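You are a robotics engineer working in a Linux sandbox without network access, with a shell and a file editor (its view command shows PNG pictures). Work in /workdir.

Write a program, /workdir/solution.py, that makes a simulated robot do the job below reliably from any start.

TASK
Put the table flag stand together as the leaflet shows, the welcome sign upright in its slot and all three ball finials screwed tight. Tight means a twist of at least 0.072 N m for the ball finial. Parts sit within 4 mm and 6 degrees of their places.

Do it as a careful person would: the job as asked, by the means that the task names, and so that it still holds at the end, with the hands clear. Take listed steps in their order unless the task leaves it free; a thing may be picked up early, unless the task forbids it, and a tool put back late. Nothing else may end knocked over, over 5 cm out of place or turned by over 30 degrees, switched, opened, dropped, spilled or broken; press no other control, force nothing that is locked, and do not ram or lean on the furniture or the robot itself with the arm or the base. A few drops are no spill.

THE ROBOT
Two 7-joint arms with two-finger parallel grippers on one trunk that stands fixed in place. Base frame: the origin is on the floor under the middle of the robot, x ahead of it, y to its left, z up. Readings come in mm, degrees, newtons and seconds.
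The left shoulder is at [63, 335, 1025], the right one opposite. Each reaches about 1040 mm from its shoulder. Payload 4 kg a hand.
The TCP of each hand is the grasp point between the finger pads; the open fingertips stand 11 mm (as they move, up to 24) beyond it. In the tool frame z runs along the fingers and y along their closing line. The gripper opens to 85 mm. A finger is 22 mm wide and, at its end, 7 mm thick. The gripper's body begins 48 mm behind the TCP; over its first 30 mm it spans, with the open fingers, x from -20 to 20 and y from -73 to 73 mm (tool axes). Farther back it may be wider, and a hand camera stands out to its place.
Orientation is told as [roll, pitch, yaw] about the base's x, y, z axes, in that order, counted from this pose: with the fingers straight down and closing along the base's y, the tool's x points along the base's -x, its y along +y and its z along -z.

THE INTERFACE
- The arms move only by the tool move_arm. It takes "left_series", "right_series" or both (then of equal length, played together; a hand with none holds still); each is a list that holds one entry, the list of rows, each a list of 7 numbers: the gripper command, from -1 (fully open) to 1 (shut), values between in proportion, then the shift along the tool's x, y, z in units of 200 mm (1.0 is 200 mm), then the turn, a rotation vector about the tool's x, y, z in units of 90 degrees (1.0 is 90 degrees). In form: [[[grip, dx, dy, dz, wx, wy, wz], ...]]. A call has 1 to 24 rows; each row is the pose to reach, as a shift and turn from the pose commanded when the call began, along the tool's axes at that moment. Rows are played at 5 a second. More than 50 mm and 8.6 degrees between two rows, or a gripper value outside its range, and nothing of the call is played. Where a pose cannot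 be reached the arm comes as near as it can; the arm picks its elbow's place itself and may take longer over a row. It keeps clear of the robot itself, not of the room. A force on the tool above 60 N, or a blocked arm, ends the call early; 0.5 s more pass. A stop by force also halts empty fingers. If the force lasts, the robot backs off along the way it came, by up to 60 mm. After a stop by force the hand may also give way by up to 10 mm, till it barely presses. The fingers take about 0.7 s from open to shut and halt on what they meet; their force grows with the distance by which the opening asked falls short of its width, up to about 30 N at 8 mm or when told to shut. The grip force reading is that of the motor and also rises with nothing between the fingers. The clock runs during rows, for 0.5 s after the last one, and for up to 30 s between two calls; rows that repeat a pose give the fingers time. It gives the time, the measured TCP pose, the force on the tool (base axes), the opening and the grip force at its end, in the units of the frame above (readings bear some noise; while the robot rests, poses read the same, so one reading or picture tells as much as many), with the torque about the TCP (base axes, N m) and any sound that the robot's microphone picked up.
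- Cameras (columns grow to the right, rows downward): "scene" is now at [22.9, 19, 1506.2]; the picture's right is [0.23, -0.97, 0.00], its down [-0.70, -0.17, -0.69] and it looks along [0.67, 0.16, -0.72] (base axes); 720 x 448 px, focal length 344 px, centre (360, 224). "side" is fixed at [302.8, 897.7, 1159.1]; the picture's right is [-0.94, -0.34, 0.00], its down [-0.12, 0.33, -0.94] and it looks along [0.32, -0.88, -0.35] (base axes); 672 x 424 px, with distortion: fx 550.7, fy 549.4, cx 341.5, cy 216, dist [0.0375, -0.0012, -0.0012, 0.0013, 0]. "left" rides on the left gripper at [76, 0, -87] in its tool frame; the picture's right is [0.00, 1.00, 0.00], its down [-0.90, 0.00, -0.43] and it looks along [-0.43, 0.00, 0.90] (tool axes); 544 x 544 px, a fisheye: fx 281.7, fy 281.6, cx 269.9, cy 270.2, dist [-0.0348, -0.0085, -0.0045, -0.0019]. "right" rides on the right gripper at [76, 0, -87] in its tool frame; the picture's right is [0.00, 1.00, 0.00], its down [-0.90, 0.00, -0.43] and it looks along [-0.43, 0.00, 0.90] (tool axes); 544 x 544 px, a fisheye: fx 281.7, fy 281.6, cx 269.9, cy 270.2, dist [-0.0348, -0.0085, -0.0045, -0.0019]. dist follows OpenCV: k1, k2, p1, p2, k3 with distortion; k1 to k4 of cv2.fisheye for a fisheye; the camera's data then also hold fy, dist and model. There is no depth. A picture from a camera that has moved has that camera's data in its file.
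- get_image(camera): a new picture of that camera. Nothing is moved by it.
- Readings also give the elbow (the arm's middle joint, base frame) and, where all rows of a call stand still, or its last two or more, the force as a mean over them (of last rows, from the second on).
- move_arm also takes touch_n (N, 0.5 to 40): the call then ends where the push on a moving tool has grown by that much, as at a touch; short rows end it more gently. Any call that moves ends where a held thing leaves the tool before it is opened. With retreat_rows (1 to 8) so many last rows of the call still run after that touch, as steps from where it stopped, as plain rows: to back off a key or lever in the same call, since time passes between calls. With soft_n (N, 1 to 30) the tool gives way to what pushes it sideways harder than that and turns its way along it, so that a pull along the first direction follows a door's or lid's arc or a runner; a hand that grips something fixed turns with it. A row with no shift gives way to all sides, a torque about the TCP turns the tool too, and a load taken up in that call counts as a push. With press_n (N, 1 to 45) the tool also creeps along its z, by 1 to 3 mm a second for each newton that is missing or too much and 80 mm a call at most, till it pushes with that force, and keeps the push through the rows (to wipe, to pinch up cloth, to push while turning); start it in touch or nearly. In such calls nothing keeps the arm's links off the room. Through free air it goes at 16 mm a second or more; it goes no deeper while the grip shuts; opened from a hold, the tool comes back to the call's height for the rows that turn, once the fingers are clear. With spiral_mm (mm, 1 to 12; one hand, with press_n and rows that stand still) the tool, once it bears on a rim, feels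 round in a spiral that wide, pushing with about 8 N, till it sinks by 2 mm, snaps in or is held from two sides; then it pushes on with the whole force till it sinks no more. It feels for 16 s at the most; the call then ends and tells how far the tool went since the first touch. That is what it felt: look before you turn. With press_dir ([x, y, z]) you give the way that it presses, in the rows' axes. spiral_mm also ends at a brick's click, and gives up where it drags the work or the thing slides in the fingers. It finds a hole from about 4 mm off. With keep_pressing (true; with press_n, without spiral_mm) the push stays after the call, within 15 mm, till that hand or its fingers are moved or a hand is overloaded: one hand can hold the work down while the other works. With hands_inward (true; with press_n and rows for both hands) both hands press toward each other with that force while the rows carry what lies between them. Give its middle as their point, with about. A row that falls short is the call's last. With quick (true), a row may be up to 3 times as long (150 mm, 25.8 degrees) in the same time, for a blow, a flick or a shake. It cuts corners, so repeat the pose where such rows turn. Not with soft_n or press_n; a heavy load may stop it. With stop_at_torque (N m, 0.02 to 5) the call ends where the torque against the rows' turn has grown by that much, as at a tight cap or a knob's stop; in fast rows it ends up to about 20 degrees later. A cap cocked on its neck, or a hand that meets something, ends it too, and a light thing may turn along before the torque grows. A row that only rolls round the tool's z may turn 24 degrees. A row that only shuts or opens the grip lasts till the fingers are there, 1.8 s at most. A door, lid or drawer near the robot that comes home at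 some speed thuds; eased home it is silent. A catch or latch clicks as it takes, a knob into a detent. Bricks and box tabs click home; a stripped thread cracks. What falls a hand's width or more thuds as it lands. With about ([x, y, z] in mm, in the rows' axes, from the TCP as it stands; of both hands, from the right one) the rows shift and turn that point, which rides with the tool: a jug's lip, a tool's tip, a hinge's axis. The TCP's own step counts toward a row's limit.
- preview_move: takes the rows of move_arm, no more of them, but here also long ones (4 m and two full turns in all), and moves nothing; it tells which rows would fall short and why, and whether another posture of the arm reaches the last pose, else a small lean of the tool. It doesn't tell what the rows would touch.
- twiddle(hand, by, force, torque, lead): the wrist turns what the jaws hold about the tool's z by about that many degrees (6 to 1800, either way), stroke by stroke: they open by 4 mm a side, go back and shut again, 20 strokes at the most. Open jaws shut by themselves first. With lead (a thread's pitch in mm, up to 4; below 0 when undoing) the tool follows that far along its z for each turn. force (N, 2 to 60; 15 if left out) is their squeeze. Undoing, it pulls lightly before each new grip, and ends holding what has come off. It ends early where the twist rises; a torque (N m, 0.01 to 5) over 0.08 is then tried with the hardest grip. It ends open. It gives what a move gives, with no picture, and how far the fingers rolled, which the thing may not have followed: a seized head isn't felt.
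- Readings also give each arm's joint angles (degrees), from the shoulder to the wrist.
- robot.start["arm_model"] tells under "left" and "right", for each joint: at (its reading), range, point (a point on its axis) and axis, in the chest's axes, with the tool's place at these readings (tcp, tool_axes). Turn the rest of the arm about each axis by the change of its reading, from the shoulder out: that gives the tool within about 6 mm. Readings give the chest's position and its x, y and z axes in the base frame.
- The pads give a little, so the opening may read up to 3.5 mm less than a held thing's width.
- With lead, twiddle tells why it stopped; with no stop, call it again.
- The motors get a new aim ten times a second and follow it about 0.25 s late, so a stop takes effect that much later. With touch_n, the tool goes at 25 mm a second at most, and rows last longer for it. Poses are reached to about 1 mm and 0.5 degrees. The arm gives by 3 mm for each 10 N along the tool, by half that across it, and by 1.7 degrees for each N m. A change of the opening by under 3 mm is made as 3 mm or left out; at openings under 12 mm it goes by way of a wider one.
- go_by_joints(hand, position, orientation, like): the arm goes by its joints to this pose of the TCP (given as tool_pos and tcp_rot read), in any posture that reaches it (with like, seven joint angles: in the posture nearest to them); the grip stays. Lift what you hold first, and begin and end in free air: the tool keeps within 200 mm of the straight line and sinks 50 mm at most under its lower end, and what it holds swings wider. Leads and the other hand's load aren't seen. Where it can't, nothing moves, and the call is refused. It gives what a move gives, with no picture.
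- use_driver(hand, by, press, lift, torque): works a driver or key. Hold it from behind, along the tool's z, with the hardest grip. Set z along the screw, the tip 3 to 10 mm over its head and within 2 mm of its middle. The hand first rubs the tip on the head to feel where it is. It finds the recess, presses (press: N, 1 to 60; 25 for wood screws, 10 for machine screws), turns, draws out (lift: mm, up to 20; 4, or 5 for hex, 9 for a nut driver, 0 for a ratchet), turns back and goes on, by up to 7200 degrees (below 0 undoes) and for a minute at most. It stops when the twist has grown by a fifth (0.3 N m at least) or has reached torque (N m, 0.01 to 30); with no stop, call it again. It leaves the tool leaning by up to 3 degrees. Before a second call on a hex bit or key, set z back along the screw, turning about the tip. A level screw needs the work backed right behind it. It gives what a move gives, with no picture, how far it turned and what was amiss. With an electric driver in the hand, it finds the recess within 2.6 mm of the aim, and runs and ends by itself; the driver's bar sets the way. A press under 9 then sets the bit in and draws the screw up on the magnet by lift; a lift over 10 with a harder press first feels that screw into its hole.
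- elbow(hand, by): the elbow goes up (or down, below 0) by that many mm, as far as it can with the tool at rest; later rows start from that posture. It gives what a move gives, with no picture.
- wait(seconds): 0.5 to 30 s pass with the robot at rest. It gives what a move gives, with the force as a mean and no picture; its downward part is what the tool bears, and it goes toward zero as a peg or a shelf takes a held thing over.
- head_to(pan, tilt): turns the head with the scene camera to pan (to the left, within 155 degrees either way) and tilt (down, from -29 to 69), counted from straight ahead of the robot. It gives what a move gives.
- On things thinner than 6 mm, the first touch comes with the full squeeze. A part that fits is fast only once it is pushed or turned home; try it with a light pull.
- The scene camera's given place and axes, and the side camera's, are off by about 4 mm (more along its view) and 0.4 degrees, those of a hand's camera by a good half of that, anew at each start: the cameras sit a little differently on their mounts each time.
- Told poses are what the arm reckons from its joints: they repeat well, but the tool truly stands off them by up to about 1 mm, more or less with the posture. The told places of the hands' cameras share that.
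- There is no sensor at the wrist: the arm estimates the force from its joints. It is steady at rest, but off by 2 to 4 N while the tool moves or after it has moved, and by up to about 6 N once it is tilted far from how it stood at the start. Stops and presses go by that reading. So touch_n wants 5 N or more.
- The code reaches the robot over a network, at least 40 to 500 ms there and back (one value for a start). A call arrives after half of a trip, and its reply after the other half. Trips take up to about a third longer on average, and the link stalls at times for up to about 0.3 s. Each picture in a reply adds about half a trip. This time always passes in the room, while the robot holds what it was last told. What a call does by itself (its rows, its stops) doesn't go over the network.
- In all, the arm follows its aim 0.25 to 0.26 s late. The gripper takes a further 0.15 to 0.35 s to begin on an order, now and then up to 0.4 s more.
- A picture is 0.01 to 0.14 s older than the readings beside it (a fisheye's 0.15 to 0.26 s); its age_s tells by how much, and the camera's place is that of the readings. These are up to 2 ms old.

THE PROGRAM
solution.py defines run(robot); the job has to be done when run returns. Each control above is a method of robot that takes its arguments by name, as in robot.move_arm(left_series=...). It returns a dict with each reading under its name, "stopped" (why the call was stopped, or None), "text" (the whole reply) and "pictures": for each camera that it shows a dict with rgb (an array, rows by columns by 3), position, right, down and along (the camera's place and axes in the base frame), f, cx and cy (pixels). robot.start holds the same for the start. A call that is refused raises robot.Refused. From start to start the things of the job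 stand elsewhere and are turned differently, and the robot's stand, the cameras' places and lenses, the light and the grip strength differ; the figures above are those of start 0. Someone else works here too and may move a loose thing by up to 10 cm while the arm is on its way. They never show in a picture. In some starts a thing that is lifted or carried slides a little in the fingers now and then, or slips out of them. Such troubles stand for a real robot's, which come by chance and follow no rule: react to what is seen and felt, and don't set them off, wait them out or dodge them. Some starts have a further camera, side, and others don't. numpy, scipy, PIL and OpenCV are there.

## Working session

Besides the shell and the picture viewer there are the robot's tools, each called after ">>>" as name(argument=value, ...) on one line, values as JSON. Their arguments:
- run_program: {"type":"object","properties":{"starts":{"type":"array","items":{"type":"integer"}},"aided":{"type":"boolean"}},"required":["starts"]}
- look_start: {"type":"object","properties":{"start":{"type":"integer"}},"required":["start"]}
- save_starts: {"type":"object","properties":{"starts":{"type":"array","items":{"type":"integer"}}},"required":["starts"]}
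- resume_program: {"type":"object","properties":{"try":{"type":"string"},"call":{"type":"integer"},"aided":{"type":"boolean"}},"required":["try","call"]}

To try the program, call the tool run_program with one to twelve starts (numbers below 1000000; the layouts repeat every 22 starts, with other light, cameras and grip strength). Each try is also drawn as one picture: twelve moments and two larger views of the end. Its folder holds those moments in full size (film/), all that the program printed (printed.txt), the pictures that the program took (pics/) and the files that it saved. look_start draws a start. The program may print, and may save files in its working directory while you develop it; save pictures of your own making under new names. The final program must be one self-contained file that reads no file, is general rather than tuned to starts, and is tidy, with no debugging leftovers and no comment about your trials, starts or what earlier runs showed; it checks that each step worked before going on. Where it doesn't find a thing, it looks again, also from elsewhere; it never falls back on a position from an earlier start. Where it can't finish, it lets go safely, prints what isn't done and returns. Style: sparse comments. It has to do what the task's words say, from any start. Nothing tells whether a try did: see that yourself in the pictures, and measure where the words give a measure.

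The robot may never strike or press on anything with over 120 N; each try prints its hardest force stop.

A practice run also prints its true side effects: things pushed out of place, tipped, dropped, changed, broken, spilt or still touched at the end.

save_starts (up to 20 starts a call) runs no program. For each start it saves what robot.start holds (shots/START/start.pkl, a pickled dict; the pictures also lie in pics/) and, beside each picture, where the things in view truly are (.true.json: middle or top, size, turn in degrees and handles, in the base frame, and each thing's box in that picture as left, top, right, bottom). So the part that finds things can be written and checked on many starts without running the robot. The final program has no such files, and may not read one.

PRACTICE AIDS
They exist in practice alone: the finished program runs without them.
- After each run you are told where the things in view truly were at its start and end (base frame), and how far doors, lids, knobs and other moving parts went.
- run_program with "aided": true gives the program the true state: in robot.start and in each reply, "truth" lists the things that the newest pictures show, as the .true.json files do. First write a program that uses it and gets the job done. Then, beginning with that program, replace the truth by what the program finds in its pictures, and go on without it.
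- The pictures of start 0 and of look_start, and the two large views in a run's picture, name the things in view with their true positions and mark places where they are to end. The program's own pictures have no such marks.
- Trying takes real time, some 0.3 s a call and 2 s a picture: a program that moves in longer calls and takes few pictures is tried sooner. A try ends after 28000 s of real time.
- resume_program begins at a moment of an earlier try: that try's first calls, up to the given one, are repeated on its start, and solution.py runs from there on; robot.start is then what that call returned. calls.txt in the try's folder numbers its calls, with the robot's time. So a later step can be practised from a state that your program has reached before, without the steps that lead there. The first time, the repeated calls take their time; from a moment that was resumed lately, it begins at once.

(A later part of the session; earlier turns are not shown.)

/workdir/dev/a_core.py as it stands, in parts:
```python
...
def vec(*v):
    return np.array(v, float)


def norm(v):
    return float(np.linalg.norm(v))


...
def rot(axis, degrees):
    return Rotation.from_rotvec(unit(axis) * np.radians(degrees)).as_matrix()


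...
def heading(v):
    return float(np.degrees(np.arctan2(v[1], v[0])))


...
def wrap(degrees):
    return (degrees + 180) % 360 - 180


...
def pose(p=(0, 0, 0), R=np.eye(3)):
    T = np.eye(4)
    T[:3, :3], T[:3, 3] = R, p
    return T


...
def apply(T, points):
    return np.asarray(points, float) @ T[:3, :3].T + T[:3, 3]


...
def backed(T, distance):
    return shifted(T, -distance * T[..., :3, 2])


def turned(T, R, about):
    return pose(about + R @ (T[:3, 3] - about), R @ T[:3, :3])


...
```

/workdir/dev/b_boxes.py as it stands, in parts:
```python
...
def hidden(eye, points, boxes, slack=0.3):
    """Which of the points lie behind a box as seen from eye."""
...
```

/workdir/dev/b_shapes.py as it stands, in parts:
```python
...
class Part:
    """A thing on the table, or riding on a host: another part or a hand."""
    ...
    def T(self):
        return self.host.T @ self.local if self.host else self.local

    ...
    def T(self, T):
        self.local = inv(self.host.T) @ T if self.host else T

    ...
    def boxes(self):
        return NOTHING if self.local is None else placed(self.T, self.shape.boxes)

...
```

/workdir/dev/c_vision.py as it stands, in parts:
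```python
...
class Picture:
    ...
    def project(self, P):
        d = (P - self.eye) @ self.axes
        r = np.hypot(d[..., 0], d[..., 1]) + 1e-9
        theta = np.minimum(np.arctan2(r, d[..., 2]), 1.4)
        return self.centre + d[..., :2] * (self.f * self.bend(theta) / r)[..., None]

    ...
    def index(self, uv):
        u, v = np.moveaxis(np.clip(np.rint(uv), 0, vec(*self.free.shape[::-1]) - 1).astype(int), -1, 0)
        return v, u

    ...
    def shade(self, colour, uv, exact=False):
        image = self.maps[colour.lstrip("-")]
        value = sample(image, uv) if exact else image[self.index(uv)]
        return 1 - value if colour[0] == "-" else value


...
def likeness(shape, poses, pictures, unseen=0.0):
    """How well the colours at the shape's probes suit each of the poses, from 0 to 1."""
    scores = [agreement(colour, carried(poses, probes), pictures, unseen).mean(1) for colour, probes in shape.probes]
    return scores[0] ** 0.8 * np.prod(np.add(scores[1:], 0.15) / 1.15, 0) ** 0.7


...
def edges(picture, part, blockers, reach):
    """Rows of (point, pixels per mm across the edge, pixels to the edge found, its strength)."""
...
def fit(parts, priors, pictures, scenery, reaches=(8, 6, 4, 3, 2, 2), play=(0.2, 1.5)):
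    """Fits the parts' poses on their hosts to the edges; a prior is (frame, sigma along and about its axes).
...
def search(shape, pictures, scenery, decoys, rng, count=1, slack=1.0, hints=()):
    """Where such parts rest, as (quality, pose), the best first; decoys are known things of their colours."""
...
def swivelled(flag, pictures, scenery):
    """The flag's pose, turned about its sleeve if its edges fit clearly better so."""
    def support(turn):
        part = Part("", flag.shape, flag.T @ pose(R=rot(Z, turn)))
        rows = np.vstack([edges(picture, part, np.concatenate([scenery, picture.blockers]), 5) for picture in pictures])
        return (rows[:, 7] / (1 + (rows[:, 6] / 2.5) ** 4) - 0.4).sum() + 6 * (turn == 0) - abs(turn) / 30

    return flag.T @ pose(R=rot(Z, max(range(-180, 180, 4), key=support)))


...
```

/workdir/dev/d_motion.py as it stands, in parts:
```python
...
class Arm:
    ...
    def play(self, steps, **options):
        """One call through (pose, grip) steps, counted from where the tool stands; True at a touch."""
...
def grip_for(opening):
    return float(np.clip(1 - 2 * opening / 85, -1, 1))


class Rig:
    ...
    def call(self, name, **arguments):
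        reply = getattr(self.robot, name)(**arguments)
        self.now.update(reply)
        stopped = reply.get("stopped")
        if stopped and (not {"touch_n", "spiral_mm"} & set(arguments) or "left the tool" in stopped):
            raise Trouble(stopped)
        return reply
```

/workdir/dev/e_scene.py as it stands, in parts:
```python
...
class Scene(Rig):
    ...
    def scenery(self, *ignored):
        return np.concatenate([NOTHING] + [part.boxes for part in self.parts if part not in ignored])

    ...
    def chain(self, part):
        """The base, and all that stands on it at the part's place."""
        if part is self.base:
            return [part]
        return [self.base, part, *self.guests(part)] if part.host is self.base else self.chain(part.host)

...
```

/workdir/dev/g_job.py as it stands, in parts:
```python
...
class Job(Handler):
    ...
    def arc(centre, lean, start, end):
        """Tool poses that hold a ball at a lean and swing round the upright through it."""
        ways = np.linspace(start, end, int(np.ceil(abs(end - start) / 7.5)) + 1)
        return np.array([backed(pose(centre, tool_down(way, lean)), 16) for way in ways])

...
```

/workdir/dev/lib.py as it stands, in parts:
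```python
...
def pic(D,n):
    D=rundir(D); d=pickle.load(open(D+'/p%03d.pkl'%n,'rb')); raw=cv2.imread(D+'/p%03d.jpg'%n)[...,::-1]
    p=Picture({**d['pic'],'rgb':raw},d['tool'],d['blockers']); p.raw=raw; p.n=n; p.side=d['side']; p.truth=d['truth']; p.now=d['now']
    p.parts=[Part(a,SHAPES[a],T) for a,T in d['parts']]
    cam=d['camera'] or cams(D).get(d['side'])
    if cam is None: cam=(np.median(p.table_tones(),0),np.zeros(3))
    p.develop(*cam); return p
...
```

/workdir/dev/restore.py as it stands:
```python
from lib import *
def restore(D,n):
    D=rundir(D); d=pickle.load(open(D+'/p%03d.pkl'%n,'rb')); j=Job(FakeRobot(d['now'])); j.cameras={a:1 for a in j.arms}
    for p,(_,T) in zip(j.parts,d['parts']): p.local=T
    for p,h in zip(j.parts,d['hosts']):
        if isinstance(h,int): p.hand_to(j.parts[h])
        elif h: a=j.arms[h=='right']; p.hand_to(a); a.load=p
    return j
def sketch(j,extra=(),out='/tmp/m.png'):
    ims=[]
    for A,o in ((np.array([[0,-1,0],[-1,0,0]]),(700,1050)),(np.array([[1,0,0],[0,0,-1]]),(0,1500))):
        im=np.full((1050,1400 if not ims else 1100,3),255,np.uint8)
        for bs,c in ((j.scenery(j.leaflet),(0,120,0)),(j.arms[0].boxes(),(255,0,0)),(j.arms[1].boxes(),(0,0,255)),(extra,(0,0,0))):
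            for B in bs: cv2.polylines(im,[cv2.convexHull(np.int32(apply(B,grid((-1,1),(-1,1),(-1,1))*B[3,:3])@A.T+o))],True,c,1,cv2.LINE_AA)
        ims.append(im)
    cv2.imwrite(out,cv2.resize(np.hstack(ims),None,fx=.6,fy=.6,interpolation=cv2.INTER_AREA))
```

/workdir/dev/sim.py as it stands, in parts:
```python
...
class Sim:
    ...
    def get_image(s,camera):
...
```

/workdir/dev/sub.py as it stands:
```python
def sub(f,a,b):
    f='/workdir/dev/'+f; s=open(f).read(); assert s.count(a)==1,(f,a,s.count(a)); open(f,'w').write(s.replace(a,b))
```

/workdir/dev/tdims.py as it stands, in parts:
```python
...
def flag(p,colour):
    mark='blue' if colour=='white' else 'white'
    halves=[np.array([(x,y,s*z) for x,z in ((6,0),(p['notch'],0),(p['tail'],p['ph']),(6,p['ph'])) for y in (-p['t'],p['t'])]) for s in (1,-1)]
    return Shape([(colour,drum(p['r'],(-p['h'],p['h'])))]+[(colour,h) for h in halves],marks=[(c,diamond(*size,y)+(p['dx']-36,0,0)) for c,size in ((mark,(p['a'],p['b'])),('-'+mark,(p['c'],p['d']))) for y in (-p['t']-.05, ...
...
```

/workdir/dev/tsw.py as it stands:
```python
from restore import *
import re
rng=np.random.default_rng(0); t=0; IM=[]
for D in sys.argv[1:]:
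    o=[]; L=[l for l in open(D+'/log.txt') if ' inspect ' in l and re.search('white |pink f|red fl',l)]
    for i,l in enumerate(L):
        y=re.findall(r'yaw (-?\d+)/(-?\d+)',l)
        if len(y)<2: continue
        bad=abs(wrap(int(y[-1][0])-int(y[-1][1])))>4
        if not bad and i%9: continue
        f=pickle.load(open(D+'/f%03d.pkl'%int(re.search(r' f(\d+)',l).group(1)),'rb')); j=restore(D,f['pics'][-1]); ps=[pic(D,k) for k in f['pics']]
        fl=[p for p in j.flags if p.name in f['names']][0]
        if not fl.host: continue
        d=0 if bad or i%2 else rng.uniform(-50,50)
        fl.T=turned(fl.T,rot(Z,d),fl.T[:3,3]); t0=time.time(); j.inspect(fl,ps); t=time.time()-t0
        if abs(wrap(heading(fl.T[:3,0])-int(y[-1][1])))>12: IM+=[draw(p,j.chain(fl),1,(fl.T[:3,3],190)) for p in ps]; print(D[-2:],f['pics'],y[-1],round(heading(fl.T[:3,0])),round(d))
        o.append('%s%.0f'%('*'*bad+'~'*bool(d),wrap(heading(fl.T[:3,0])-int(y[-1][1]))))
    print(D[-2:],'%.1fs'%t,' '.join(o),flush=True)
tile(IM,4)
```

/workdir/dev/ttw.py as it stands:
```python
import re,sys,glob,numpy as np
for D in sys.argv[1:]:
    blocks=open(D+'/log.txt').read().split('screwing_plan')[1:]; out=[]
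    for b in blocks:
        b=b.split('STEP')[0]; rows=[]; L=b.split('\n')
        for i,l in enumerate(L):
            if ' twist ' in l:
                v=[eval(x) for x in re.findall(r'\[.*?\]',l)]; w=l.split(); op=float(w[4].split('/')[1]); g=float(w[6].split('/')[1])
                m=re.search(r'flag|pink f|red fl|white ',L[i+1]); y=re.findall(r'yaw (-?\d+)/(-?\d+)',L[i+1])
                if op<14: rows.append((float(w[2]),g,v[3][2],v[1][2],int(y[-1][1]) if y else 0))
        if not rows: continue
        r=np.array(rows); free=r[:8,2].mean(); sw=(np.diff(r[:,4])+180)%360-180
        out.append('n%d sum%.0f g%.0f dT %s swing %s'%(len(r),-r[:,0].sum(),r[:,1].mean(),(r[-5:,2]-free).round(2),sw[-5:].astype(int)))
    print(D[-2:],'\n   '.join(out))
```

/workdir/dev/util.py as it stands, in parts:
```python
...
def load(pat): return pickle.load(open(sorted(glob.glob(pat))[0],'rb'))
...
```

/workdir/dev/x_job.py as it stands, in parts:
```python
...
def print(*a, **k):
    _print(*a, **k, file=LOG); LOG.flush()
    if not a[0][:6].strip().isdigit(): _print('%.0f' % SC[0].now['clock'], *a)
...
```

```bash
cd /workdir/dev; export OMP_NUM_THREADS=1; grep -n "def swivelled" -A14 old28/c_vision.py; grep -n "def inspect" -A12 old28/e_scene.py
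cat > tsw2.py <<'EOF'
from restore import *
import re
rng=np.random.default_rng(0); OUT=[]
for D in sys.argv[2:]:
    L=[l for l in open(D+'/log.txt') if ' inspect ' in l and re.search('white |pink f|red fl',l)]
    last=None
    for i,l in enumerate(L):
        y=re.findall(r'yaw (-?\d+)/(-?\d+)',l)
        if len(y)<2: continue
        bad=abs(wrap(int(y[-1][0])-int(y[-1][1])))>4
        new=last is None or abs(wrap(int(y[-1][1])-last))>8; last=int(y[-1][1])
        if not bad and not new and i%25: continue
        f=pickle.load(open(D+'/f%03d.pkl'%int(re.search(r' f(\d+)',l).group(1)),'rb')); j=restore(D,f['pics'][-1]); ps=[pic(D,k) for k in f['pics']]
        fl=[p for p in j.flags if p.name in f['names']][0]
        if not fl.host: continue
        parts=j.chain(fl); true=int(y[-1][1])
        fl.T=turned(fl.T,rot(Z,wrap(true-heading(fl.T[:3,0]))+rng.uniform(-50,50)),fl.T[:3,3])
        fit(parts,[*map(j.prior,parts)],ps,j.scenery(*parts)); sc=j.scenery(fl); rows=[]
        for turn in range(-180,180,4):
            part=Part('',fl.shape,fl.T@pose(R=rot(Z,turn)))
            r=np.vstack([edges(p,part,np.concatenate([sc,p.blockers]),5) for p in ps])
            col,P=fl.shape.probes[0]; P=apply(part.T,P); c=n=0
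            for p in ps:
                uv=p.project(P); k=p.free[p.index(uv)]&~hidden(p.eye,P,np.concatenate([sc,part.boxes[:1]]),8)
                c+=p.shade(col,uv)[k].sum()/len(P); n+=k.mean()
            rows.append((turn,wrap(heading(part.T[:3,0])-true),(r[:,7]/(1+(r[:,6]/2.5)**4)).sum(),len(r),c,n,likeness(fl.shape,part.T[None],ps,.5)[0]))
        OUT.append((D[-2:],f['pics'],fl.name,np.array(rows)))
pickle.dump(OUT,open(sys.argv[1],'wb'))
EOF
(python tsw2.py /tmp/sw1.pkl /workdir/runs/028_start{21,44,45,46,47,48} &  python tsw2.py /tmp/sw2.pkl /workdir/runs/028_start{49,50,51,52,53,56}; wait); ls -la /tmp/sw?.pkl
```

```text
316:def swivelled(flag, pictures):
317-    """The flag, turned about its sleeve to where its colours fit best."""
318-    poses = flag.T @ np.array([pose(R=rot(Z, turn)) for turn in range(0, 360, 4)])
319-    return poses[likeness(flag.shape, poses, pictures).argmax()]
320-
321-
322-def track(parts, priors, pictures, scenery, doubted=None, other=None):
323-    """Fits the parts, and again with the doubted one at another pose, which is kept if it is clearly better."""
324-    starts = [part.local for part in parts]
325-    seen, matched = fit(parts, priors, pictures, scenery)
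326-    if doubted:
327-        first, moved = [part.local for part in parts], [part.rides_on(doubted) for part in parts]
328-        for part, local in zip(parts, starts):
329-            part.local = local
330-        doubted.T = other
245:    def inspect(self, part, pictures):
246-        """Fits the stand at the part's place to the pictures."""
247-        parts = self.chain(part)
248-        priors, doubts = [self.prior(part) for part in parts], ()
249-        for flag in set(parts) & set(self.flags):
250-            other = swivelled(flag, pictures)
251-            if gap(other, flag.T)[1] > 6:
252-                doubts = flag, other
253-        track(parts, priors, pictures, self.scenery(*parts), *doubts)
254-
255-    def review(self):
256-        """Looks the stand over; what no longer sits on it counts as lost."""
257-        pictures = self.find(self.base)
-rw-r--r-- 1 agent agent 402358 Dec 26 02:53 /tmp/sw1.pkl
-rw-r--r-- 1 agent agent 427857 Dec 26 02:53 /tmp/sw2.pkl
```

```bash
cd /workdir/dev; cat > t_tmp.py <<'EOF'
import pickle,numpy as np,itertools
O=pickle.load(open('/tmp/sw1.pkl','rb'))+pickle.load(open('/tmp/sw2.pkl','rb')); print(len(O))
res=[]
for pen,w,th,wl in itertools.product((0,.1,.2,.3,.4,.5),(0,50,100,200),(.3,.5),(0,100,200,400)):
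    e=[];
    for s,p,n,r in O:
        sc=r[:,2]-pen*r[:,3]+w*(r[:,4]-th*r[:,5])+wl*r[:,6]-abs(r[:,0])/30
        e.append(r[sc.argmax(),1])
    e=np.abs(e); res.append(((e>10).sum(),(e>25).sum(),pen,w,th,wl,[(O[i][0],O[i][1],O[i][2][0],int(e[i])) for i in np.flatnonzero(e>10)]))
res.sort(key=lambda r:r[0]+r[1])
for r in res[:12]: print(r[:6])
print(res[0][6])
for r in res:
    if r[3]==0 and r[5]==0 and r[4]==.3: print(r[:6])
EOF
python t_tmp.py
```

```text
163
(np.int64(1), np.int64(0), 0.4, 0, 0.3, 100)
(np.int64(1), np.int64(0), 0.4, 0, 0.5, 100)
(np.int64(1), np.int64(0), 0.4, 50, 0.5, 100)
(np.int64(1), np.int64(0), 0.4, 100, 0.5, 100)
(np.int64(1), np.int64(0), 0.4, 200, 0.5, 0)
(np.int64(1), np.int64(0), 0.4, 200, 0.5, 100)
(np.int64(1), np.int64(0), 0.5, 50, 0.3, 100)
(np.int64(1), np.int64(0), 0.5, 50, 0.5, 100)
(np.int64(1), np.int64(0), 0.5, 100, 0.3, 0)
(np.int64(1), np.int64(0), 0.5, 100, 0.3, 100)
(np.int64(1), np.int64(0), 0.5, 100, 0.5, 100)
(np.int64(1), np.int64(0), 0.5, 100, 0.5, 200)
[('21', [145], 'w', 15)]
(np.int64(5), np.int64(3), 0.4, 0, 0.3, 0)
(np.int64(7), np.int64(6), 0.2, 0, 0.3, 0)
(np.int64(7), np.int64(7), 0.3, 0, 0.3, 0)
(np.int64(16), np.int64(16), 0.1, 0, 0.3, 0)
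(np.int64(17), np.int64(15), 0.5, 0, 0.3, 0)
(np.int64(20), np.int64(20), 0, 0, 0.3, 0)
```

```bash
cd /workdir/dev; export OMP_NUM_THREADS=1; python - <<'EOF'
from sub import sub
sub('c_vision.py','''    """The flag's pose, turned about its sleeve if its edges fit clearly better so."""
    def support(turn):
        part = Part("", flag.shape, flag.T @ pose(R=rot(Z, turn)))
        rows = np.vstack([edges(picture, part, np.concatenate([scenery, picture.blockers]), 5) for picture in pictures])
        return (rows[:, 7] / (1 + (rows[:, 6] / 2.5) ** 4) - 0.4).sum() + 6 * (turn == 0) - abs(turn) / 30

    return flag.T @ pose(R=rot(Z, max(range(-180, 180, 4), key=support)))
''','''    """The flag's pose, turned about its sleeve if its edges and colours fit clearly better so."""
    def support(T):
        part = Part("", flag.shape, T)
        rows = np.vstack([edges(picture, part, np.concatenate([scenery, picture.blockers]), 5) for picture in pictures])
        return (rows[:, 7] / (1 + (rows[:, 6] / 2.5) ** 4) - 0.4).sum()

    turns = np.arange(-180, 180, 4)
    poses = flag.T @ np.array([pose(R=rot(Z, turn)) for turn in turns])
    scores = 100 * likeness(flag.shape, poses, pictures, 0.5) + [*map(support, poses)]
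    return poses[(scores + 6 * (turns == 0) - np.abs(turns) / 30).argmax()]
''')
EOF
(python tsw.py /workdir/runs/028_start{21,44,45,46,47,48} &  python tsw.py /workdir/runs/028_start{49,50,51,52,53,56}; wait) 2>&1 | grep -v "^  \|Traceback\|ValueError"
```

```text
49 0.6s ~-0 -0 ~-1 -0 ~0 0 ~1 -0 ~0 -0
21 [146] ('46', '-3') 13 0
21 [229] ('31', '-32') -11 0
21 0.6s ~-0 1 ~-0 *-10 *16 -1 ~0 0 ~-1 -0 ~1 *0 *21 *0
44 0.8s ~-0
50 0.7s ~-0 0 ~-1 0 ~-1 -0 ~1 0 ~0 0
45 0.5s ~-0 -0 ~0 1 *0 ~0 -1 ~-0 -0 ~0 0 ~1
51 0.7s ~-1 0 ~0 1 ~-1 0 ~-1 -1 ~-0 -0
46 0.7s ~-1 0 ~-0 1 ~-0 -0 ~-0 -1 ~0 0
52 0.5s ~-1 -0 ~-0 1 ~1 0 ~-0 -0 ~0 -0
47 0.7s ~-1 -1 ~-0 -0 ~-1 -0 ~-0 -0 ~-1 -0
53 0.6s ~-1 -0 ~-0 -0 ~-1 -1 ~-1 -1 ~-1 -0
56 0.6s ~1 0 ~0 0 ~-0 *6 -1 ~0
48 [118] ('-20', '-20') -5 17
48 0.5s ~15 *-6 *-7 *-7 *-7 *-7 *-7 *-7 *-7 *-7 *-7 *-7 *-7 0 ~-1 -0 ~0 0 ~-0
```

```bash
cd /workdir/dev; cat ttw2.py; python ttw2.py /workdir/runs/028_start{45,46,48,21} | cut -c1-420
```

```text
import re,sys,glob,numpy as np
for D in sys.argv[1:]:
    for b in open(D+'/log.txt').read().split('screwing_plan')[1:]:
        L=b.split('STEP')[0].split('\n'); tot=0; o=[]; first=[l.split()[-1] for l in L if l.split()[1:2]==['left']][:1]; e=[]
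        for i,l in enumerate(L):
            if ' twist ' in l and L[i+2].split()[1:2]==['left']:
                tot-=float(l.split()[2]); o.append(float(L[i+2].split()[-1])-max(0,4.95-tot/450))
                y=re.findall(r'yaw (-?\d+)/(-?\d+)',L[i+1]); e.append(abs((int(y[-1][0])-int(y[-1][1])+180)%360-180) if y else -1)
        print(D[-2:],first,' '.join('%.1f'%x for x in o[::2]),'| yawerr',max(e,default=0))
45 ['4.76'] -0.0 -0.0 -0.1 -0.2 -0.2 -0.1 -0.3 -0.8 -0.7 -0.5 -0.3 -0.2 0.2 | yawerr 6
45 ['4.94'] -0.3 -0.2 -0.3 -0.2 -0.2 -0.6 -0.5 -0.4 -0.4 -0.5 -0.3 -0.1 | yawerr 1
45 ['4.52'] -0.5 -0.5 -0.5 -0.3 -0.6 -0.7 -1.0 -0.7 -0.7 -0.4 -0.3 -0.1 0.0 | yawerr 1
46 ['5.01'] 0.0 0.1 -0.0 -0.2 -0.1 0.1 -0.9 -0.6 -0.6 -0.4 -0.1 -0.1 -0.0 | yawerr 1
46 ['5.21'] -0.0 -0.2 -0.2 0.0 -0.2 -0.2 -0.3 -0.1 -0.2 -0.2 0.1 | yawerr 1
46 ['4.78'] -0.3 -0.4 -0.3 -0.2 -0.4 -0.4 -0.3 -0.2 -0.3 -0.2 0.0 0.0 | yawerr 1
48 ['4.68'] 0.2 0.4 0.4 0.6 0.7 0.4 -0.2 0.3 0.3 0.4 | yawerr 7
48 ['4.92'] -0.3 -0.2 -0.4 -0.3 -0.2 -0.3 -0.4 -0.3 -0.2 -0.2 -0.1 0.0 | yawerr 1
48 ['4.53'] -0.4 -0.5 -0.5 -0.5 -0.6 -0.7 -1.0 -0.7 -0.4 -0.3 -0.3 -0.1 | yawerr 1
21 ['4.84'] -0.1 -0.1 -0.1 -0.4 -0.9 -0.6 -0.2 -0.2 -0.1 -0.1 0.0 0.0 | yawerr 49
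21 ['5.29'] 0.2 0.2 0.2 0.2 0.3 -0.4 -0.8 -0.2 -0.3 -0.1 -0.0 | yawerr 1
21 ['4.69'] -0.2 -0.2 -0.2 -0.2 -0.0 -0.1 -0.2 -0.2 -0.3 0.0 0.2 0.5 0.1 | yawerr 80
```

```bash
cd /workdir/dev; python ttw.py /workdir/runs/028_start* | cut -c1-200; grep -h " twist " /workdir/runs/028_start45/log.txt | head -30 | cut -c1-200
```

```text
21 n23 sum2387 g44 dT [-0.15 -0.23 -0.19 -0.15 -0.08] swing [ -1  -8 -27 -26 -27]
   n22 sum2182 g44 dT [-0.23 -0.18 -0.35 -0.25 -0.4 ] swing [ 0  0  0  1 -1]
   n26 sum2420 g44 dT [-0.23 -0.11 -0.38 -0.31 -0.33] swing [-14 -25 -35 -15 -19]
44 
45 n26 sum2280 g21 dT [-0.13 -0.15 -0.27 -0.35 -0.52] swing [  0   0   0 -21 -19]
   n24 sum2254 g21 dT [-0.06 -0.01  0.12  0.19  0.02] swing [  0  -1   0  -5 -35]
   n26 sum2316 g21 dT [ 0.07 -0.03 -0.09 -0.07 -0.1 ] swing [  0   0  -3  -8 -22]
46 n26 sum2235 g32 dT [-0.06  0.04  0.09 -0.12  0.03] swing [  0   0   0  -1 -24]
   n22 sum2250 g32 dT [ 0.14  0.26  0.13 -0.22 -0.34] swing [  1   0  -1  -1 -30]
   n23 sum2350 g32 dT [ 0.2  -0.19 -0.31 -0.14 -0.38] swing [  0  -1  -3 -22  -7]
47 n25 sum2249 g23 dT [-0.28 -0.34 -0.29 -0.11 -0.21] swing [  0   0   0 -12 -22]
   n23 sum2258 g23 dT [-0.2  -0.22 -0.13 -0.17 -0.16] swing [  0   0   0  -2 -30]
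   n22 sum2291 g23 dT [-0.07  0.04  0.15  0.16 -0.05] swing [  0  -1  -1 -16 -18]
48 n19 sum2264 g39 dT [-0.04  0.09  0.11  0.07 -0.1 ] swing [  0   0   0   0 -48]
   n23 sum2245 g39 dT [ 0.15  0.16  0.09 -0.05 -0.16] swing [  0   0   0  -1 -29]
   n24 sum2241 g39 dT [ 0.04  0.06  0.05 -0.09 -0.19] swing [  0   0   0   0 -28]
49 n22 sum2274 g40 dT [ 0.13  0.14 -0.03 -0.17 -0.08] swing [  0   0   0  -4 -28]
   n25 sum2329 g40 dT [ 0.01  0.01 -0.05 -0.06 -0.14] swing [  0   0 -20  -1 -33]
   n23 sum2291 g40 dT [-0.01  0.04 -0.07 -0.06 -0.09] swing [  0   0   0  -3 -29]
50 n22 sum2290 g40 dT [-0.22  0.15 -0.2  -0.35  0.01] swing [  0   0   0 -15 -35]
   n25 sum2293 g40 dT [-0.14  0.1  -0.09 -0.01 -0.15] swing [  0   0  -2 -14 -19]
   n22 sum2156 g40 dT [-0.06 -0.19 -0.1   0.05 -0.03] swing [0 0 0 1 0]
51 n26 sum2261 g26 dT [-0.16 -0.14 -0.1  -0.18  0.11] swing [  0   0   0  -3 -46]
   n23 sum2186 g26 dT [ 0.09  0.13  0.15  0.19 -0.08] swing [ 1  0  0  0 -1]
   n22 sum2300 g26 dT [ 0.31  0.22  0.   -0.03 -0.04] swing [  0   0  -2 -13 -18]
52 n23 sum2250 g40 dT [ 0.04 -0.02  0.23  0.05 -0.14] swing [  0  -1   0  -2 -35]
   n23 sum2270 g40 dT [ 0.   -0.33 -0.07 -0.24 -0.18] swing [  0   0   0 -11 -41]
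   n21 sum2237 g40 dT [ 0.07  0.14 -0.07 -0.14 -0.04] swing [  0   0   0   0 -23]
53 n26 sum2248 g28 dT [-0.05  0.04 -0.11  0.03 -0.02] swing [  0   0  -1  -2 -30]
   n24 sum2270 g28 dT [-0.05 -0.11 -0.07  0.02 -0.09] swing [  0   0  -1 -18 -39]
   n17 sum2004 g28 dT [ 0.07  0.22  0.14  0.06 -0.02] swing [0 0 0 0 0]
56 n16 sum2376 g28 dT [ 0.06  0.01 -0.1  -0.19 -0.33] swing [  0  -1   0 -22 -71]
   n23 sum2383 g28 dT [ 0.12  0.09  0.06  0.18 -0.09] swing [  0   0  -7 -34 -82]
  1045  twist -120 open 17.2/11.5 grip 20.5/20.6 F [-0.5, 0.1, -1.4] T [0.21, -0.24, 0.18] | F [0.7, 1.2, -0.5] T [-0.07, -0.2, -0.35]
  1056  twist -120 open 17.6/11.5 grip 20.5/21.1 F [-1.1, -0.2, 0.2] T [0.29, -0.08, 0.29] | F [1.6, -0.1, 1.8] T [0.04, 0.21, -0.35]
  1068  twist -120 open 17.2/11.5 grip 21.0/20.7 F [0.1, 1.0, -0.8] T [0.06, 0.1, 0.18] | F [2.4, 0.4, 0.5] T [0.05, 0.01, -0.44]
  1079  twist -120 open 17.2/11.5 grip 20.6/20.8 F [-1.6, 0.2, 0.0] T [0.15, -0.02, 0.18] | F [2.6, -0.3, 1.2] T [0.0, 0.11, -0.23]
  1090  twist -120 open 17.6/11.5 grip 20.6/20.4 F [-1.3, 0.8, -1.6] T [0.05, -0.27, 0.29] | F [1.3, 1.3, 0.2] T [0.07, 0.02, -0.41]
  1102  twist -120 open 17.2/11.5 grip 20.5/20.7 F [-2.0, 1.1, -0.9] T [-0.1, -0.47, 0.12] | F [2.7, 0.7, 0.2] T [0.17, 0.01, -0.31]
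  1112  twist -120 open 17.2/11.5 grip 20.7/20.9 F [-0.3, 0.7, 0.0] T [0.3, -0.17, 0.35] | F [-0.5, -0.9, 1.0] T [0.12, -0.08, -0.18]
  1124  twist -120 open 17.6/11.5 grip 20.5/21.0 F [-1.3, 0.7, -1.5] T [0.09, -0.14, 0.09] | F [1.5, -0.5, -0.1] T [0.2, 0.03, -0.27]
  1135  twist -120 open 17.6/11.5 grip 20.8/20.4 F [-1.1, -0.7, 0.0] T [0.19, -0.04, 0.18] | F [0.4, -0.1, -0.1] T [0.12, 0.05, -0.24]
  1146  twist -120 open 17.2/11.5 grip 20.7/21.2 F [-1.3, -0.3, -0.7] T [0.11, -0.13, 0.28] | F [2.2, 0.1, 1.8] T [0.06, 0.41, -0.34]
  1158  twist -120 open 17.6/11.5 grip 21.3/20.7 F [-0.8, 0.7, -1.9] T [0.0, -0.19, 0.31] | F [1.7, -0.3, 0.3] T [0.08, 0.27, -0.36]
  1169  twist -120 open 17.6/11.2 grip 20.5/20.7 F [-1.5, 0.0, -0.8] T [0.11, -0.25, 0.27] | F [2.0, -0.6, -0.8] T [-0.02, 0.06, -0.1]
  1180  twist -120 open 17.6/11.2 grip 21.5/20.4 F [-0.7, -0.5, -0.5] T [0.12, -0.15, 0.22] | F [-0.7, 1.0, 2.1] T [-0.02, 0.3, -0.24]
  1192  twist -120 open 17.6/11.5 grip 20.8/21.0 F [-1.4, -0.6, -2.3] T [0.15, -0.17, 0.32] | F [2.2, 0.5, -0.5] T [0.02, -0.09, -0.31]
  1201  twist -50 open 17.6/11.2 grip 20.6/20.6 F [-0.4, -2.3, -2.9] T [0.33, -0.21, 0.23] | F [1.5, 2.3, 2.1] T [-0.03, 0.21, -0.29]
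  1209  twist -50 open 17.6/11.2 grip 21.0/20.7 F [0.3, -1.8, -2.1] T [0.27, -0.18, 0.24] | F [0.9, 3.0, 0.5] T [-0.14, 0.0, -0.53]
  1216  twist -50 open 17.6/11.2 grip 20.9/20.3 F [1.6, -1.3, -1.0] T [0.12, -0.16, 0.22] | F [0.9, 2.5, -0.3] T [-0.17, -0.09, -0.51]
  1224  twist -50 open 17.6/11.2 grip 20.8/20.9 F [1.7, -1.3, -1.7] T [0.28, -0.26, 0.29] | F [2.2, 1.8, -0.9] T [-0.11, -0.23, -0.45]
  1232  twist -50 open 17.6/11.2 grip 21.0/21.3 F [1.2, -0.5, -2.6] T [0.23, -0.34, 0.1] | F [0.7, 2.9, -1.4] T [0.0, -0.15, -0.57]
  1239  twist -50 open 17.2/11.2 grip 20.9/20.6 F [2.1, -1.0, -2.3] T [0.17, -0.24, 0.15] | F [1.0, 3.1, 2.0] T [0.05, 0.08, -0.5]
  1247  twist -50 open 17.6/11.2 grip 20.7/21.1 F [1.4, -1.1, -1.4] T [0.19, -0.01, 0.15] | F [2.3, 0.3, 0.4] T [0.02, -0.05, -0.26]
  1254  twist -50 open 17.6/11.2 grip 20.6/20.7 F [2.1, -1.5, -2.4] T [0.22, -0.27, 0.22] | F [-0.1, 1.8, -0.6] T [-0.07, -0.14, -0.45]
  1262  twist -50 open 17.6/11.2 grip 20.8/20.7 F [2.3, -1.2, -2.2] T [0.38, -0.12, 0.26] | F [0.7, 2.0, -1.2] T [-0.15, -0.25, -0.47]
  1270  twist -50 open 17.2/11.2 grip 20.7/20.7 F [1.3, -1.6, -3.5] T [0.36, -0.39, 0.04] | F [2.7, 3.0, -1.1] T [-0.14, -0.12, -0.59]
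  1278  twist -50 open 17.6/11.5 grip 20.8/20.9 F [0.2, -1.1, -2.0] T [0.28, -0.17, 0.29] | F [2.6, 2.9, 0.5] T [0.0, -0.03, -0.67]
  1285  twist -50 open 17.6/11.5 grip 20.9/20.6 F [0.3, -0.5, -2.2] T [0.12, -0.48, 0.3] | F [1.9, 3.2, -0.4] T [0.0, -0.03, -0.84]
  1302  twist 50 open 17.6/26.4 grip 20.5/0.1 F [-0.4, -1.3, -2.2] T [-0.07, -0.27, 0.06] | F [3.2, 3.1, 0.1] T [-0.1, 0.1, -0.53]
  1452  twist -120 open 17.6/11.5 grip 21.2/20.6 F [1.8, 2.6, 0.5] T [-0.45, 0.23, -0.03] | F [-0.7, -3.9, -2.4] T [0.13, -0.45, 0.55]
  1463  twist -120 open 17.6/11.2 grip 20.5/20.7 F [2.0, 1.7, 0.7] T [-0.2, 0.26, -0.08] | F [-0.5, -4.7, -2.9] T [0.09, -0.45, 0.59]
  1475  twist -120 open 17.6/11.5 grip 20.9/20.6 F [1.7, -0.5, -0.7] T [-0.3, 0.48, -0.16] | F [-0.3, -1.6, -2.5] T [-0.17, -0.26, 0.59]
```

```bash
cd /workdir/runs/028_start45; head -3 calls.txt | cut -c1-200; awk '$0 ~ /12[3-6][0-9]\.[0-9]/' calls.txt | cut -c1-110 | head -30; grep -n "screwing_plan" log.txt | cut -c1-200; cat ../../dev/exp.py | head -30
```

```text
1 7.4 s go_by_joints
2 15.7 s go_by_joints
3 16.9 s wait
626 1231.6 s move_arm
627 1232.9 s wait
628 1233.1 s get_image
629 1236.2 s move_arm
630 1239.1 s move_arm
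631 1240.3 s wait
632 1240.5 s get_image
633 1243.7 s move_arm
634 1246.7 s move_arm
635 1247.9 s wait
636 1248.1 s get_image
637 1251.2 s move_arm
638 1254.3 s move_arm
639 1255.5 s wait
640 1255.8 s get_image
641 1258.9 s move_arm
642 1262.0 s move_arm
643 1263.2 s wait
644 1263.5 s get_image
645 1266.6 s move_arm
646 1269.9 s move_arm
119:   992  screwing_plan ('right', array([ 40. ,  84.9, -35.1]), array([737.2,  -7.9, 803.6]), 'lean 80')
222:  1398  screwing_plan ('left', array([ 32. ,  40.1, -79.9]), array([740.9,  74.7, 839.5]), 'lean 80')
318:  1805  screwing_plan ('left', array([ 18.,  47., -73.]), array([745.4, 170.1, 810. ]), 'lean 80')

import pickle
np.set_printoptions(precision=2,suppress=True,linewidth=170)
CAM=vec(76,0,-87); LOOK=unit(vec(-.43,0,.903))
class B:
    def __init__(s,robot):
        s.r=robot; s.last=robot.start; s.n=0
        s.g={h:(-1 if robot.start[h+'_opening']>80 else 1) for h in HANDS}
        s.ch={h:Chain(ARM[h],vec(0,0,1025)) for h in HANDS}
        s.cmd={h:s.T(h) for h in HANDS}
    def T(s,h): return pose(s.last[h+'_tool_pos'],Rotation.from_euler('xyz',s.last[h+'_tcp_rot'],degrees=True).as_matrix()@DOWN)
    def q(s,h): return np.array(s.last[h+'_joint angles'])
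    def rep(s,h,tag=''):
        r=s.last; print(tag,h,r['clock'],'p',r[h+'_tool_pos'],r[h+'_tcp_rot'],'F',r[h+'_wrist_force'],'T',r[h+'_torque'],'open',r[h+'_opening'],r[h+'_finger_force'])
    def call(s,name,show=False,**k):
        r=getattr(s.r,name)(**k)
        if 'left_tool_pos' in r: s.last=r
        ex={a:b for a,b in r.items() if a not in ('text','pictures','truth','clock','taken') and not a.startswith(('left_','right_','chest','head')) and 'allow a turn' not in a and b is not None}
        if show: print(name,r['text'])
        elif ex: print('  !',name,ex)
        return r
    def go(s,h,T,g=None,step=40,astep=8,hold=0,show=False,**k):
        if g is not None: s.g[h]=g
        while True:
            A=s.cmd[h]; D=inv(A)@T; d=D[:3,3]; w=rotvec(D[:3,:3])
            n=max(1,int(np.ceil(max(norm(d)/step,norm(w)/astep))))
            m=min(n+hold,24)
            rows=[[float(x) for x in (s.g[h],*(d*min(i,n)/n/200),*(w*min(i,n)/n/90))] for i in range(1,m+1)]
            r=s.call('move_arm',show=show,**{h+'_series':[rows]},**k)
            s.cmd[h]=blend(A,T,min(m,n)/n)
```

```bash
cd /workdir/dev; cp ../solution.py /tmp/solution_28clean.py; cat a_core.py b_boxes.py b_shapes.py c_vision.py d_motion.py e_scene.py f_handling.py g_job.py > ../solution.py
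python - <<'EOF'
import pickle
S=pickle.load(open('/workdir/shots/0/start.pkl','rb'))
open('/workdir/solution.py','a').write('''
ARM=%r
def run(robot):
    robot.start.setdefault('arm_model',ARM)
    j=Job(robot); arm=j.arms[1]; h=arm.other
    centre=backed(arm.T,-16)[:3,3]; axis=backed(h.T,-13)[:3,3]; lean,start=40,84.9
    def read(tag):
        o=[]
        for _ in range(4):
            r=j.call('wait',seconds=2)
            o.append([r[a.side+'_torque'][2]-np.cross((c-a.T[:3,3])/1000,r[a.side+'_wrist_force'])[2] for a,c in((h,axis),(arm,centre))])
        y=''
        if tag[0]!='s':
            t=robot.get_image(camera='left').get('truth') or []
            y=[(x['name'][:6],x['yaw']) for x in t if x['name'] in('white flag',) or x['name'] in('ball finial','short mast') and norm(vec(*x['centre'])[:2]-centre[:2])<10]
        print(tag,np.mean(o,0).round(3),np.std(o,0).round(3),r['left_wrist_force'],y)
    total=2080
    for k in range(7):
        now=start+wrap(heading(arm.T[:3,0])-start)
        arm.play([(arm.T,grip_for(30))]); read('open')
        arm.play([(T,grip_for(30)) for T in (arm.T,*j.arc(centre,lean,now,start))])
        arm.play([(arm.T,1.0)]); read('shut')
        for i in range(3):
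            arm.play([(T,1.0) for T in j.arc(centre,lean,start-i*50/3,start-(i+1)*50/3)]); total+=50/3; read('%%.0f'%%total)
    print(j.now['text'])
'''%(S['arm_model'],))
EOF
grep -c "array(" ../solution.py; python -c "exec(open('/workdir/solution.py').read())"
```

```text
31
```

>>> resume_program(try="028_start45", call=640, aided=true)

```text
start 45: the program ran to its end; ended at 1712 s after 210 calls; force stops 0; side effects: flags mast0 is still touched; flags finial2 is still touched; flags white is still touched; picture: runs/029_start45/film.png
truly, at the start (base frame, mm): flag stand base middle [738.0, 81.0, 755.0], turned -94.0 degrees; short mast middle [641.0, 335.0, 816.0], turned -23.0 degrees; pink flag middle [713.0, -205.0, 781.0], turned 168.0 degrees; tall mast middle [770.0, 281.0, 833.0], turned -23.0 degrees; red flag middle [635.0, -247.0, 767.0], turned -160.0 degrees; short mast middle [705.0, 308.0, 816.0], turned -23.0 degrees; white flag middle [584.0, -15.0, 767.0], turned 155.0 degrees; welcome sign middle [630.0, 100.0, 766.0], turned -90.0 degrees; ball finial middle [576.0, 132.0, 749.0], turned -37.0 degrees; ball finial middle [654.0, -40.0, 749.0], turned 133.0 degrees; ball finial middle [641.0, 203.0, 749.0], turned 46.0 degrees; flag holder middle [754.0, -187.0, 761.0], turned -99.0 degrees
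truly, at the end (base frame, mm): flag stand base middle [738.0, 81.0, 755.0], turned -93.0 degrees; short mast middle [748.0, -9.0, 818.0], turned -94.0 degrees; pink flag middle [781.0, 143.0, 851.0], turned -50.0 degrees; tall mast middle [752.0, 80.0, 835.0], turned 14.0 degrees; red flag middle [775.0, 53.0, 886.0], turned -50.0 degrees; short mast middle [758.0, 170.0, 818.0], turned 68.0 degrees; white flag middle [714.0, -15.0, 852.0], turned -169.0 degrees; welcome sign middle [714.0, 82.0, 766.0], turned -93.0 degrees; ball finial middle [576.0, 132.0, 749.0], turned -37.0 degrees; ball finial middle [654.0, -40.0, 749.0], turned 133.0 degrees; ball finial middle [748.0, -9.0, 894.0], turned 78.0 degrees; sign holder middle [630.0, 100.0, 748.0], turned -90.0 degrees; flag holder middle [754.0, -187.0, 761.0], turned -99.0 degrees; leaflet middle [970.0, 131.0, 873.0], turned -94.0 degrees; mast holder middle [705.0, 307.0, 754.0], turned -113.0 degrees
, 144.0)]
2263 [-0.38   0.048] [0.004 0.012] [3.8, 1.3, -0.2] [('short ', -63.0), ('white ', -139.0), ('ball f', 140.0)]
2280 [-0.46   0.222] [0.005 0.007] [2.3, 2.4, -0.4] [('short ', -66.0), ('white ', -142.0), ('ball f', 137.0)]
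open [-0.433  0.195] [0.005 0.005] [2.4, 2.4, -0.4] [('short ', -66.0), ('white ', -142.0), ('ball f', 137.0)]
shut [-0.445  0.048] [0.008 0.005] [2.5, 2.3, -0.4] 
2297 [-0.55   0.152] [0.013 0.005] [2.8, 2.1, 0.1] [('short ', -71.0), ('white ', -147.0), ('ball f', 131.0)]
2313 [-0.658  0.21 ] [0.015 0.008] [3.8, 2.8, -0.2] [('short ', -76.0), ('white ', -151.0), ('ball f', 117.0)]
2330 [-0.517  0.265] [0.009 0.014] [2.1, 2.7, 0.6] [('short ', -77.0), ('white ', -152.0), ('ball f', 104.0)]
open [-0.397  0.241] [0.009 0.005] [3.3, 2.0, -0.6] [('short ', -77.0), ('white ', -152.0), ('ball f', 104.0)]
shut [-0.41   0.031] [0.007 0.005] [2.2, 1.8, 0.0] 
2347 [-0.75   0.067] [0.013 0.001] [1.9, 3.7, -0.1] [('short ', -79.0), ('white ', -154.0), ('ball f', 99.0)]
2363 [-0.501  0.232] [0.011 0.009] [3.5, 3.3, 0.0] [('short ', -82.0), ('white ', -157.0), ('ball f', 94.0)]
2380 [-0.451  0.191] [0.006 0.02 ] [2.9, 3.3, -0.5] [('short ', -88.0), ('white ', -163.0), ('ball f', 88.0)]
open [-0.494  0.181] [0.013 0.013] [3.4, 2.7, -0.2] [('short ', -88.0), ('white ', -163.0), ('ball f', 88.0)]
shut [-0.447 -0.13 ] [0.052 0.031] [3.2, 2.7, 0.2] 
2397 [-0.399  0.281] [0.016 0.019] [1.5, 2.4, -0.2] [('short ', -93.0), ('white ', -168.0), ('ball f', 83.0)]
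2413 [-0.464  0.097] [0.016 0.021] [3.4, 2.9, -1.2] [('short ', -94.0), ('white ', -169.0), ('ball f', 79.0)]
2430 [-0.483  0.339] [0.009 0.009] [3.3, 3.3, -1.3] [('short ', -94.0), ('white ', -169.0), ('ball f', 78.0)]
clock: 1711.2
left_tool_pos: [736.2, -6.8, 803.7]
left_tcp_rot: [1.1, 80.1, 168.8]
left_wrist_force: [3.3, 3.3, -1.3]
left_mean force: [3.29, 3.3, -1.35]
left_torque: [-0.26, -0.18, -0.42]
left_opening: 11.5
left_finger_force: 20.5
left_joint angles: [13.8, 78.4, -34.1, 95.8, -13.4, -78.8, 34.6]
left_elbow: [461.1, 237.8, 1113.1]
right_tool_pos: [740.2, -14.6, 911.6]
right_tcp_rot: [0.3, 39.8, -144.8]
right_wrist_force: [1.1, -3.6, -2.8]
right_mean force: [1.13, -3.71, -2.76]
right_torque: [0.36, -0.22, 0.29]
right_opening: 17.6
right_finger_force: 20.5
right_joint angles: [2.1, 50.3, -37.0, 78.6, 47.6, 22.9, -21.5]
right_elbow: [381.1, -324.8, 1295.9]
chest position: [-0.1, 0.1, 1024.9]
chest axes: [[1.0, 0.0, 0.0], [0.0, 1.0, 0.0], [0.0, 0.0, 1.0]]
head pan, tilt: [5.1, 49.3]
```

```bash
cp /tmp/solution_28clean.py /workdir/solution.py; cd /workdir/runs/029_start45; head -40 printed.txt | cut -c1-160
```

```text
open [-0.416  0.143] [0.012 0.009] [0.7, 1.5, 0.2] [('short ', -28.0), ('white ', -103.0), ('ball f', -60.0)]
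shut [-0.353 -0.146] [0.007 0.005] [1.2, 0.8, 0.2] 
2097 [-0.295  0.279] [0.008 0.009] [0.9, 0.2, -0.3] [('short ', -28.0), ('white ', -103.0), ('ball f', -76.0)]
2113 [-0.49   0.223] [0.012 0.005] [1.5, 1.6, -0.7] [('short ', -28.0), ('white ', -103.0), ('ball f', -93.0)]
2130 [-0.481  0.188] [0.009 0.004] [2.3, 1.5, 0.1] [('short ', -28.0), ('white ', -103.0), ('ball f', -109.0)]
open [-0.486  0.046] [0.009 0.005] [2.5, 1.8, 0.1] [('short ', -28.0), ('white ', -103.0), ('ball f', -109.0)]
shut [-0.47   0.005] [0.005 0.009] [2.8, 1.4, 0.1] 
2147 [-0.62   0.056] [0.004 0.009] [2.2, 2.4, 0.0] [('short ', -28.0), ('white ', -103.0), ('ball f', -126.0)]
2163 [-0.435  0.052] [0.004 0.005] [1.0, 0.9, -1.1] [('short ', -28.0), ('white ', -103.0), ('ball f', -143.0)]
2180 [-0.382  0.098] [0.008 0.007] [1.6, 0.4, -1.8] [('short ', -28.0), ('white ', -104.0), ('ball f', -159.0)]
open [-0.376  0.084] [0.008 0.004] [2.1, 0.9, -1.8] [('short ', -28.0), ('white ', -104.0), ('ball f', -159.0)]
shut [-0.395  0.046] [0.    0.009] [2.5, 0.7, -2.1] 
2197 [-0.447  0.083] [0.004 0.008] [1.7, 0.7, -0.1] [('short ', -29.0), ('white ', -105.0), ('ball f', -174.0)]
2213 [-0.329  0.194] [0.054 0.104] [2.8, 1.0, 2.7] [('short ', -34.0), ('white ', -109.0), ('ball f', 171.0)]
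2230 [-0.37   0.057] [0.007 0.009] [4.1, 0.8, 1.0] [('short ', -47.0), ('white ', -123.0), ('ball f', 158.0)]
open [-0.409  0.278] [0.006 0.007] [1.5, 2.5, -1.3] [('short ', -47.0), ('white ', -123.0), ('ball f', 158.0)]
shut [-0.457 -0.099] [0.009 0.004] [2.3, 2.8, -0.7] 
2247 [-0.346  0.422] [0.012 0.005] [3.7, 1.7, 0.4] [('short ', -60.0), ('white ', -136.0), ('ball f', 144.0)]
2263 [-0.38   0.048] [0.004 0.012] [3.8, 1.3, -0.2] [('short ', -63.0), ('white ', -139.0), ('ball f', 140.0)]
2280 [-0.46   0.222] [0.005 0.007] [2.3, 2.4, -0.4] [('short ', -66.0), ('white ', -142.0), ('ball f', 137.0)]
open [-0.433  0.195] [0.005 0.005] [2.4, 2.4, -0.4] [('short ', -66.0), ('white ', -142.0), ('ball f', 137.0)]
shut [-0.445  0.048] [0.008 0.005] [2.5, 2.3, -0.4] 
2297 [-0.55   0.152] [0.013 0.005] [2.8, 2.1, 0.1] [('short ', -71.0), ('white ', -147.0), ('ball f', 131.0)]
2313 [-0.658  0.21 ] [0.015 0.008] [3.8, 2.8, -0.2] [('short ', -76.0), ('white ', -151.0), ('ball f', 117.0)]
2330 [-0.517  0.265] [0.009 0.014] [2.1, 2.7, 0.6] [('short ', -77.0), ('white ', -152.0), ('ball f', 104.0)]
open [-0.397  0.241] [0.009 0.005] [3.3, 2.0, -0.6] [('short ', -77.0), ('white ', -152.0), ('ball f', 104.0)]
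shut [-0.41   0.031] [0.007 0.005] [2.2, 1.8, 0.0] 
2347 [-0.75   0.067] [0.013 0.001] [1.9, 3.7, -0.1] [('short ', -79.0), ('white ', -154.0), ('ball f', 99.0)]
2363 [-0.501  0.232] [0.011 0.009] [3.5, 3.3, 0.0] [('short ', -82.0), ('white ', -157.0), ('ball f', 94.0)]
2380 [-0.451  0.191] [0.006 0.02 ] [2.9, 3.3, -0.5] [('short ', -88.0), ('white ', -163.0), ('ball f', 88.0)]
open [-0.494  0.181] [0.013 0.013] [3.4, 2.7, -0.2] [('short ', -88.0), ('white ', -163.0), ('ball f', 88.0)]
shut [-0.447 -0.13 ] [0.052 0.031] [3.2, 2.7, 0.2] 
2397 [-0.399  0.281] [0.016 0.019] [1.5, 2.4, -0.2] [('short ', -93.0), ('white ', -168.0), ('ball f', 83.0)]
2413 [-0.464  0.097] [0.016 0.021] [3.4, 2.9, -1.2] [('short ', -94.0), ('white ', -169.0), ('ball f', 79.0)]
2430 [-0.483  0.339] [0.009 0.009] [3.3, 3.3, -1.3] [('short ', -94.0), ('white ', -169.0), ('ball f', 78.0)]
clock: 1711.2
left_tool_pos: [736.2, -6.8, 803.7]
left_tcp_rot: [1.1, 80.1, 168.8]
left_wrist_force: [3.3, 3.3, -1.3]
left_mean force: [3.29, 3.3, -1.35]
```

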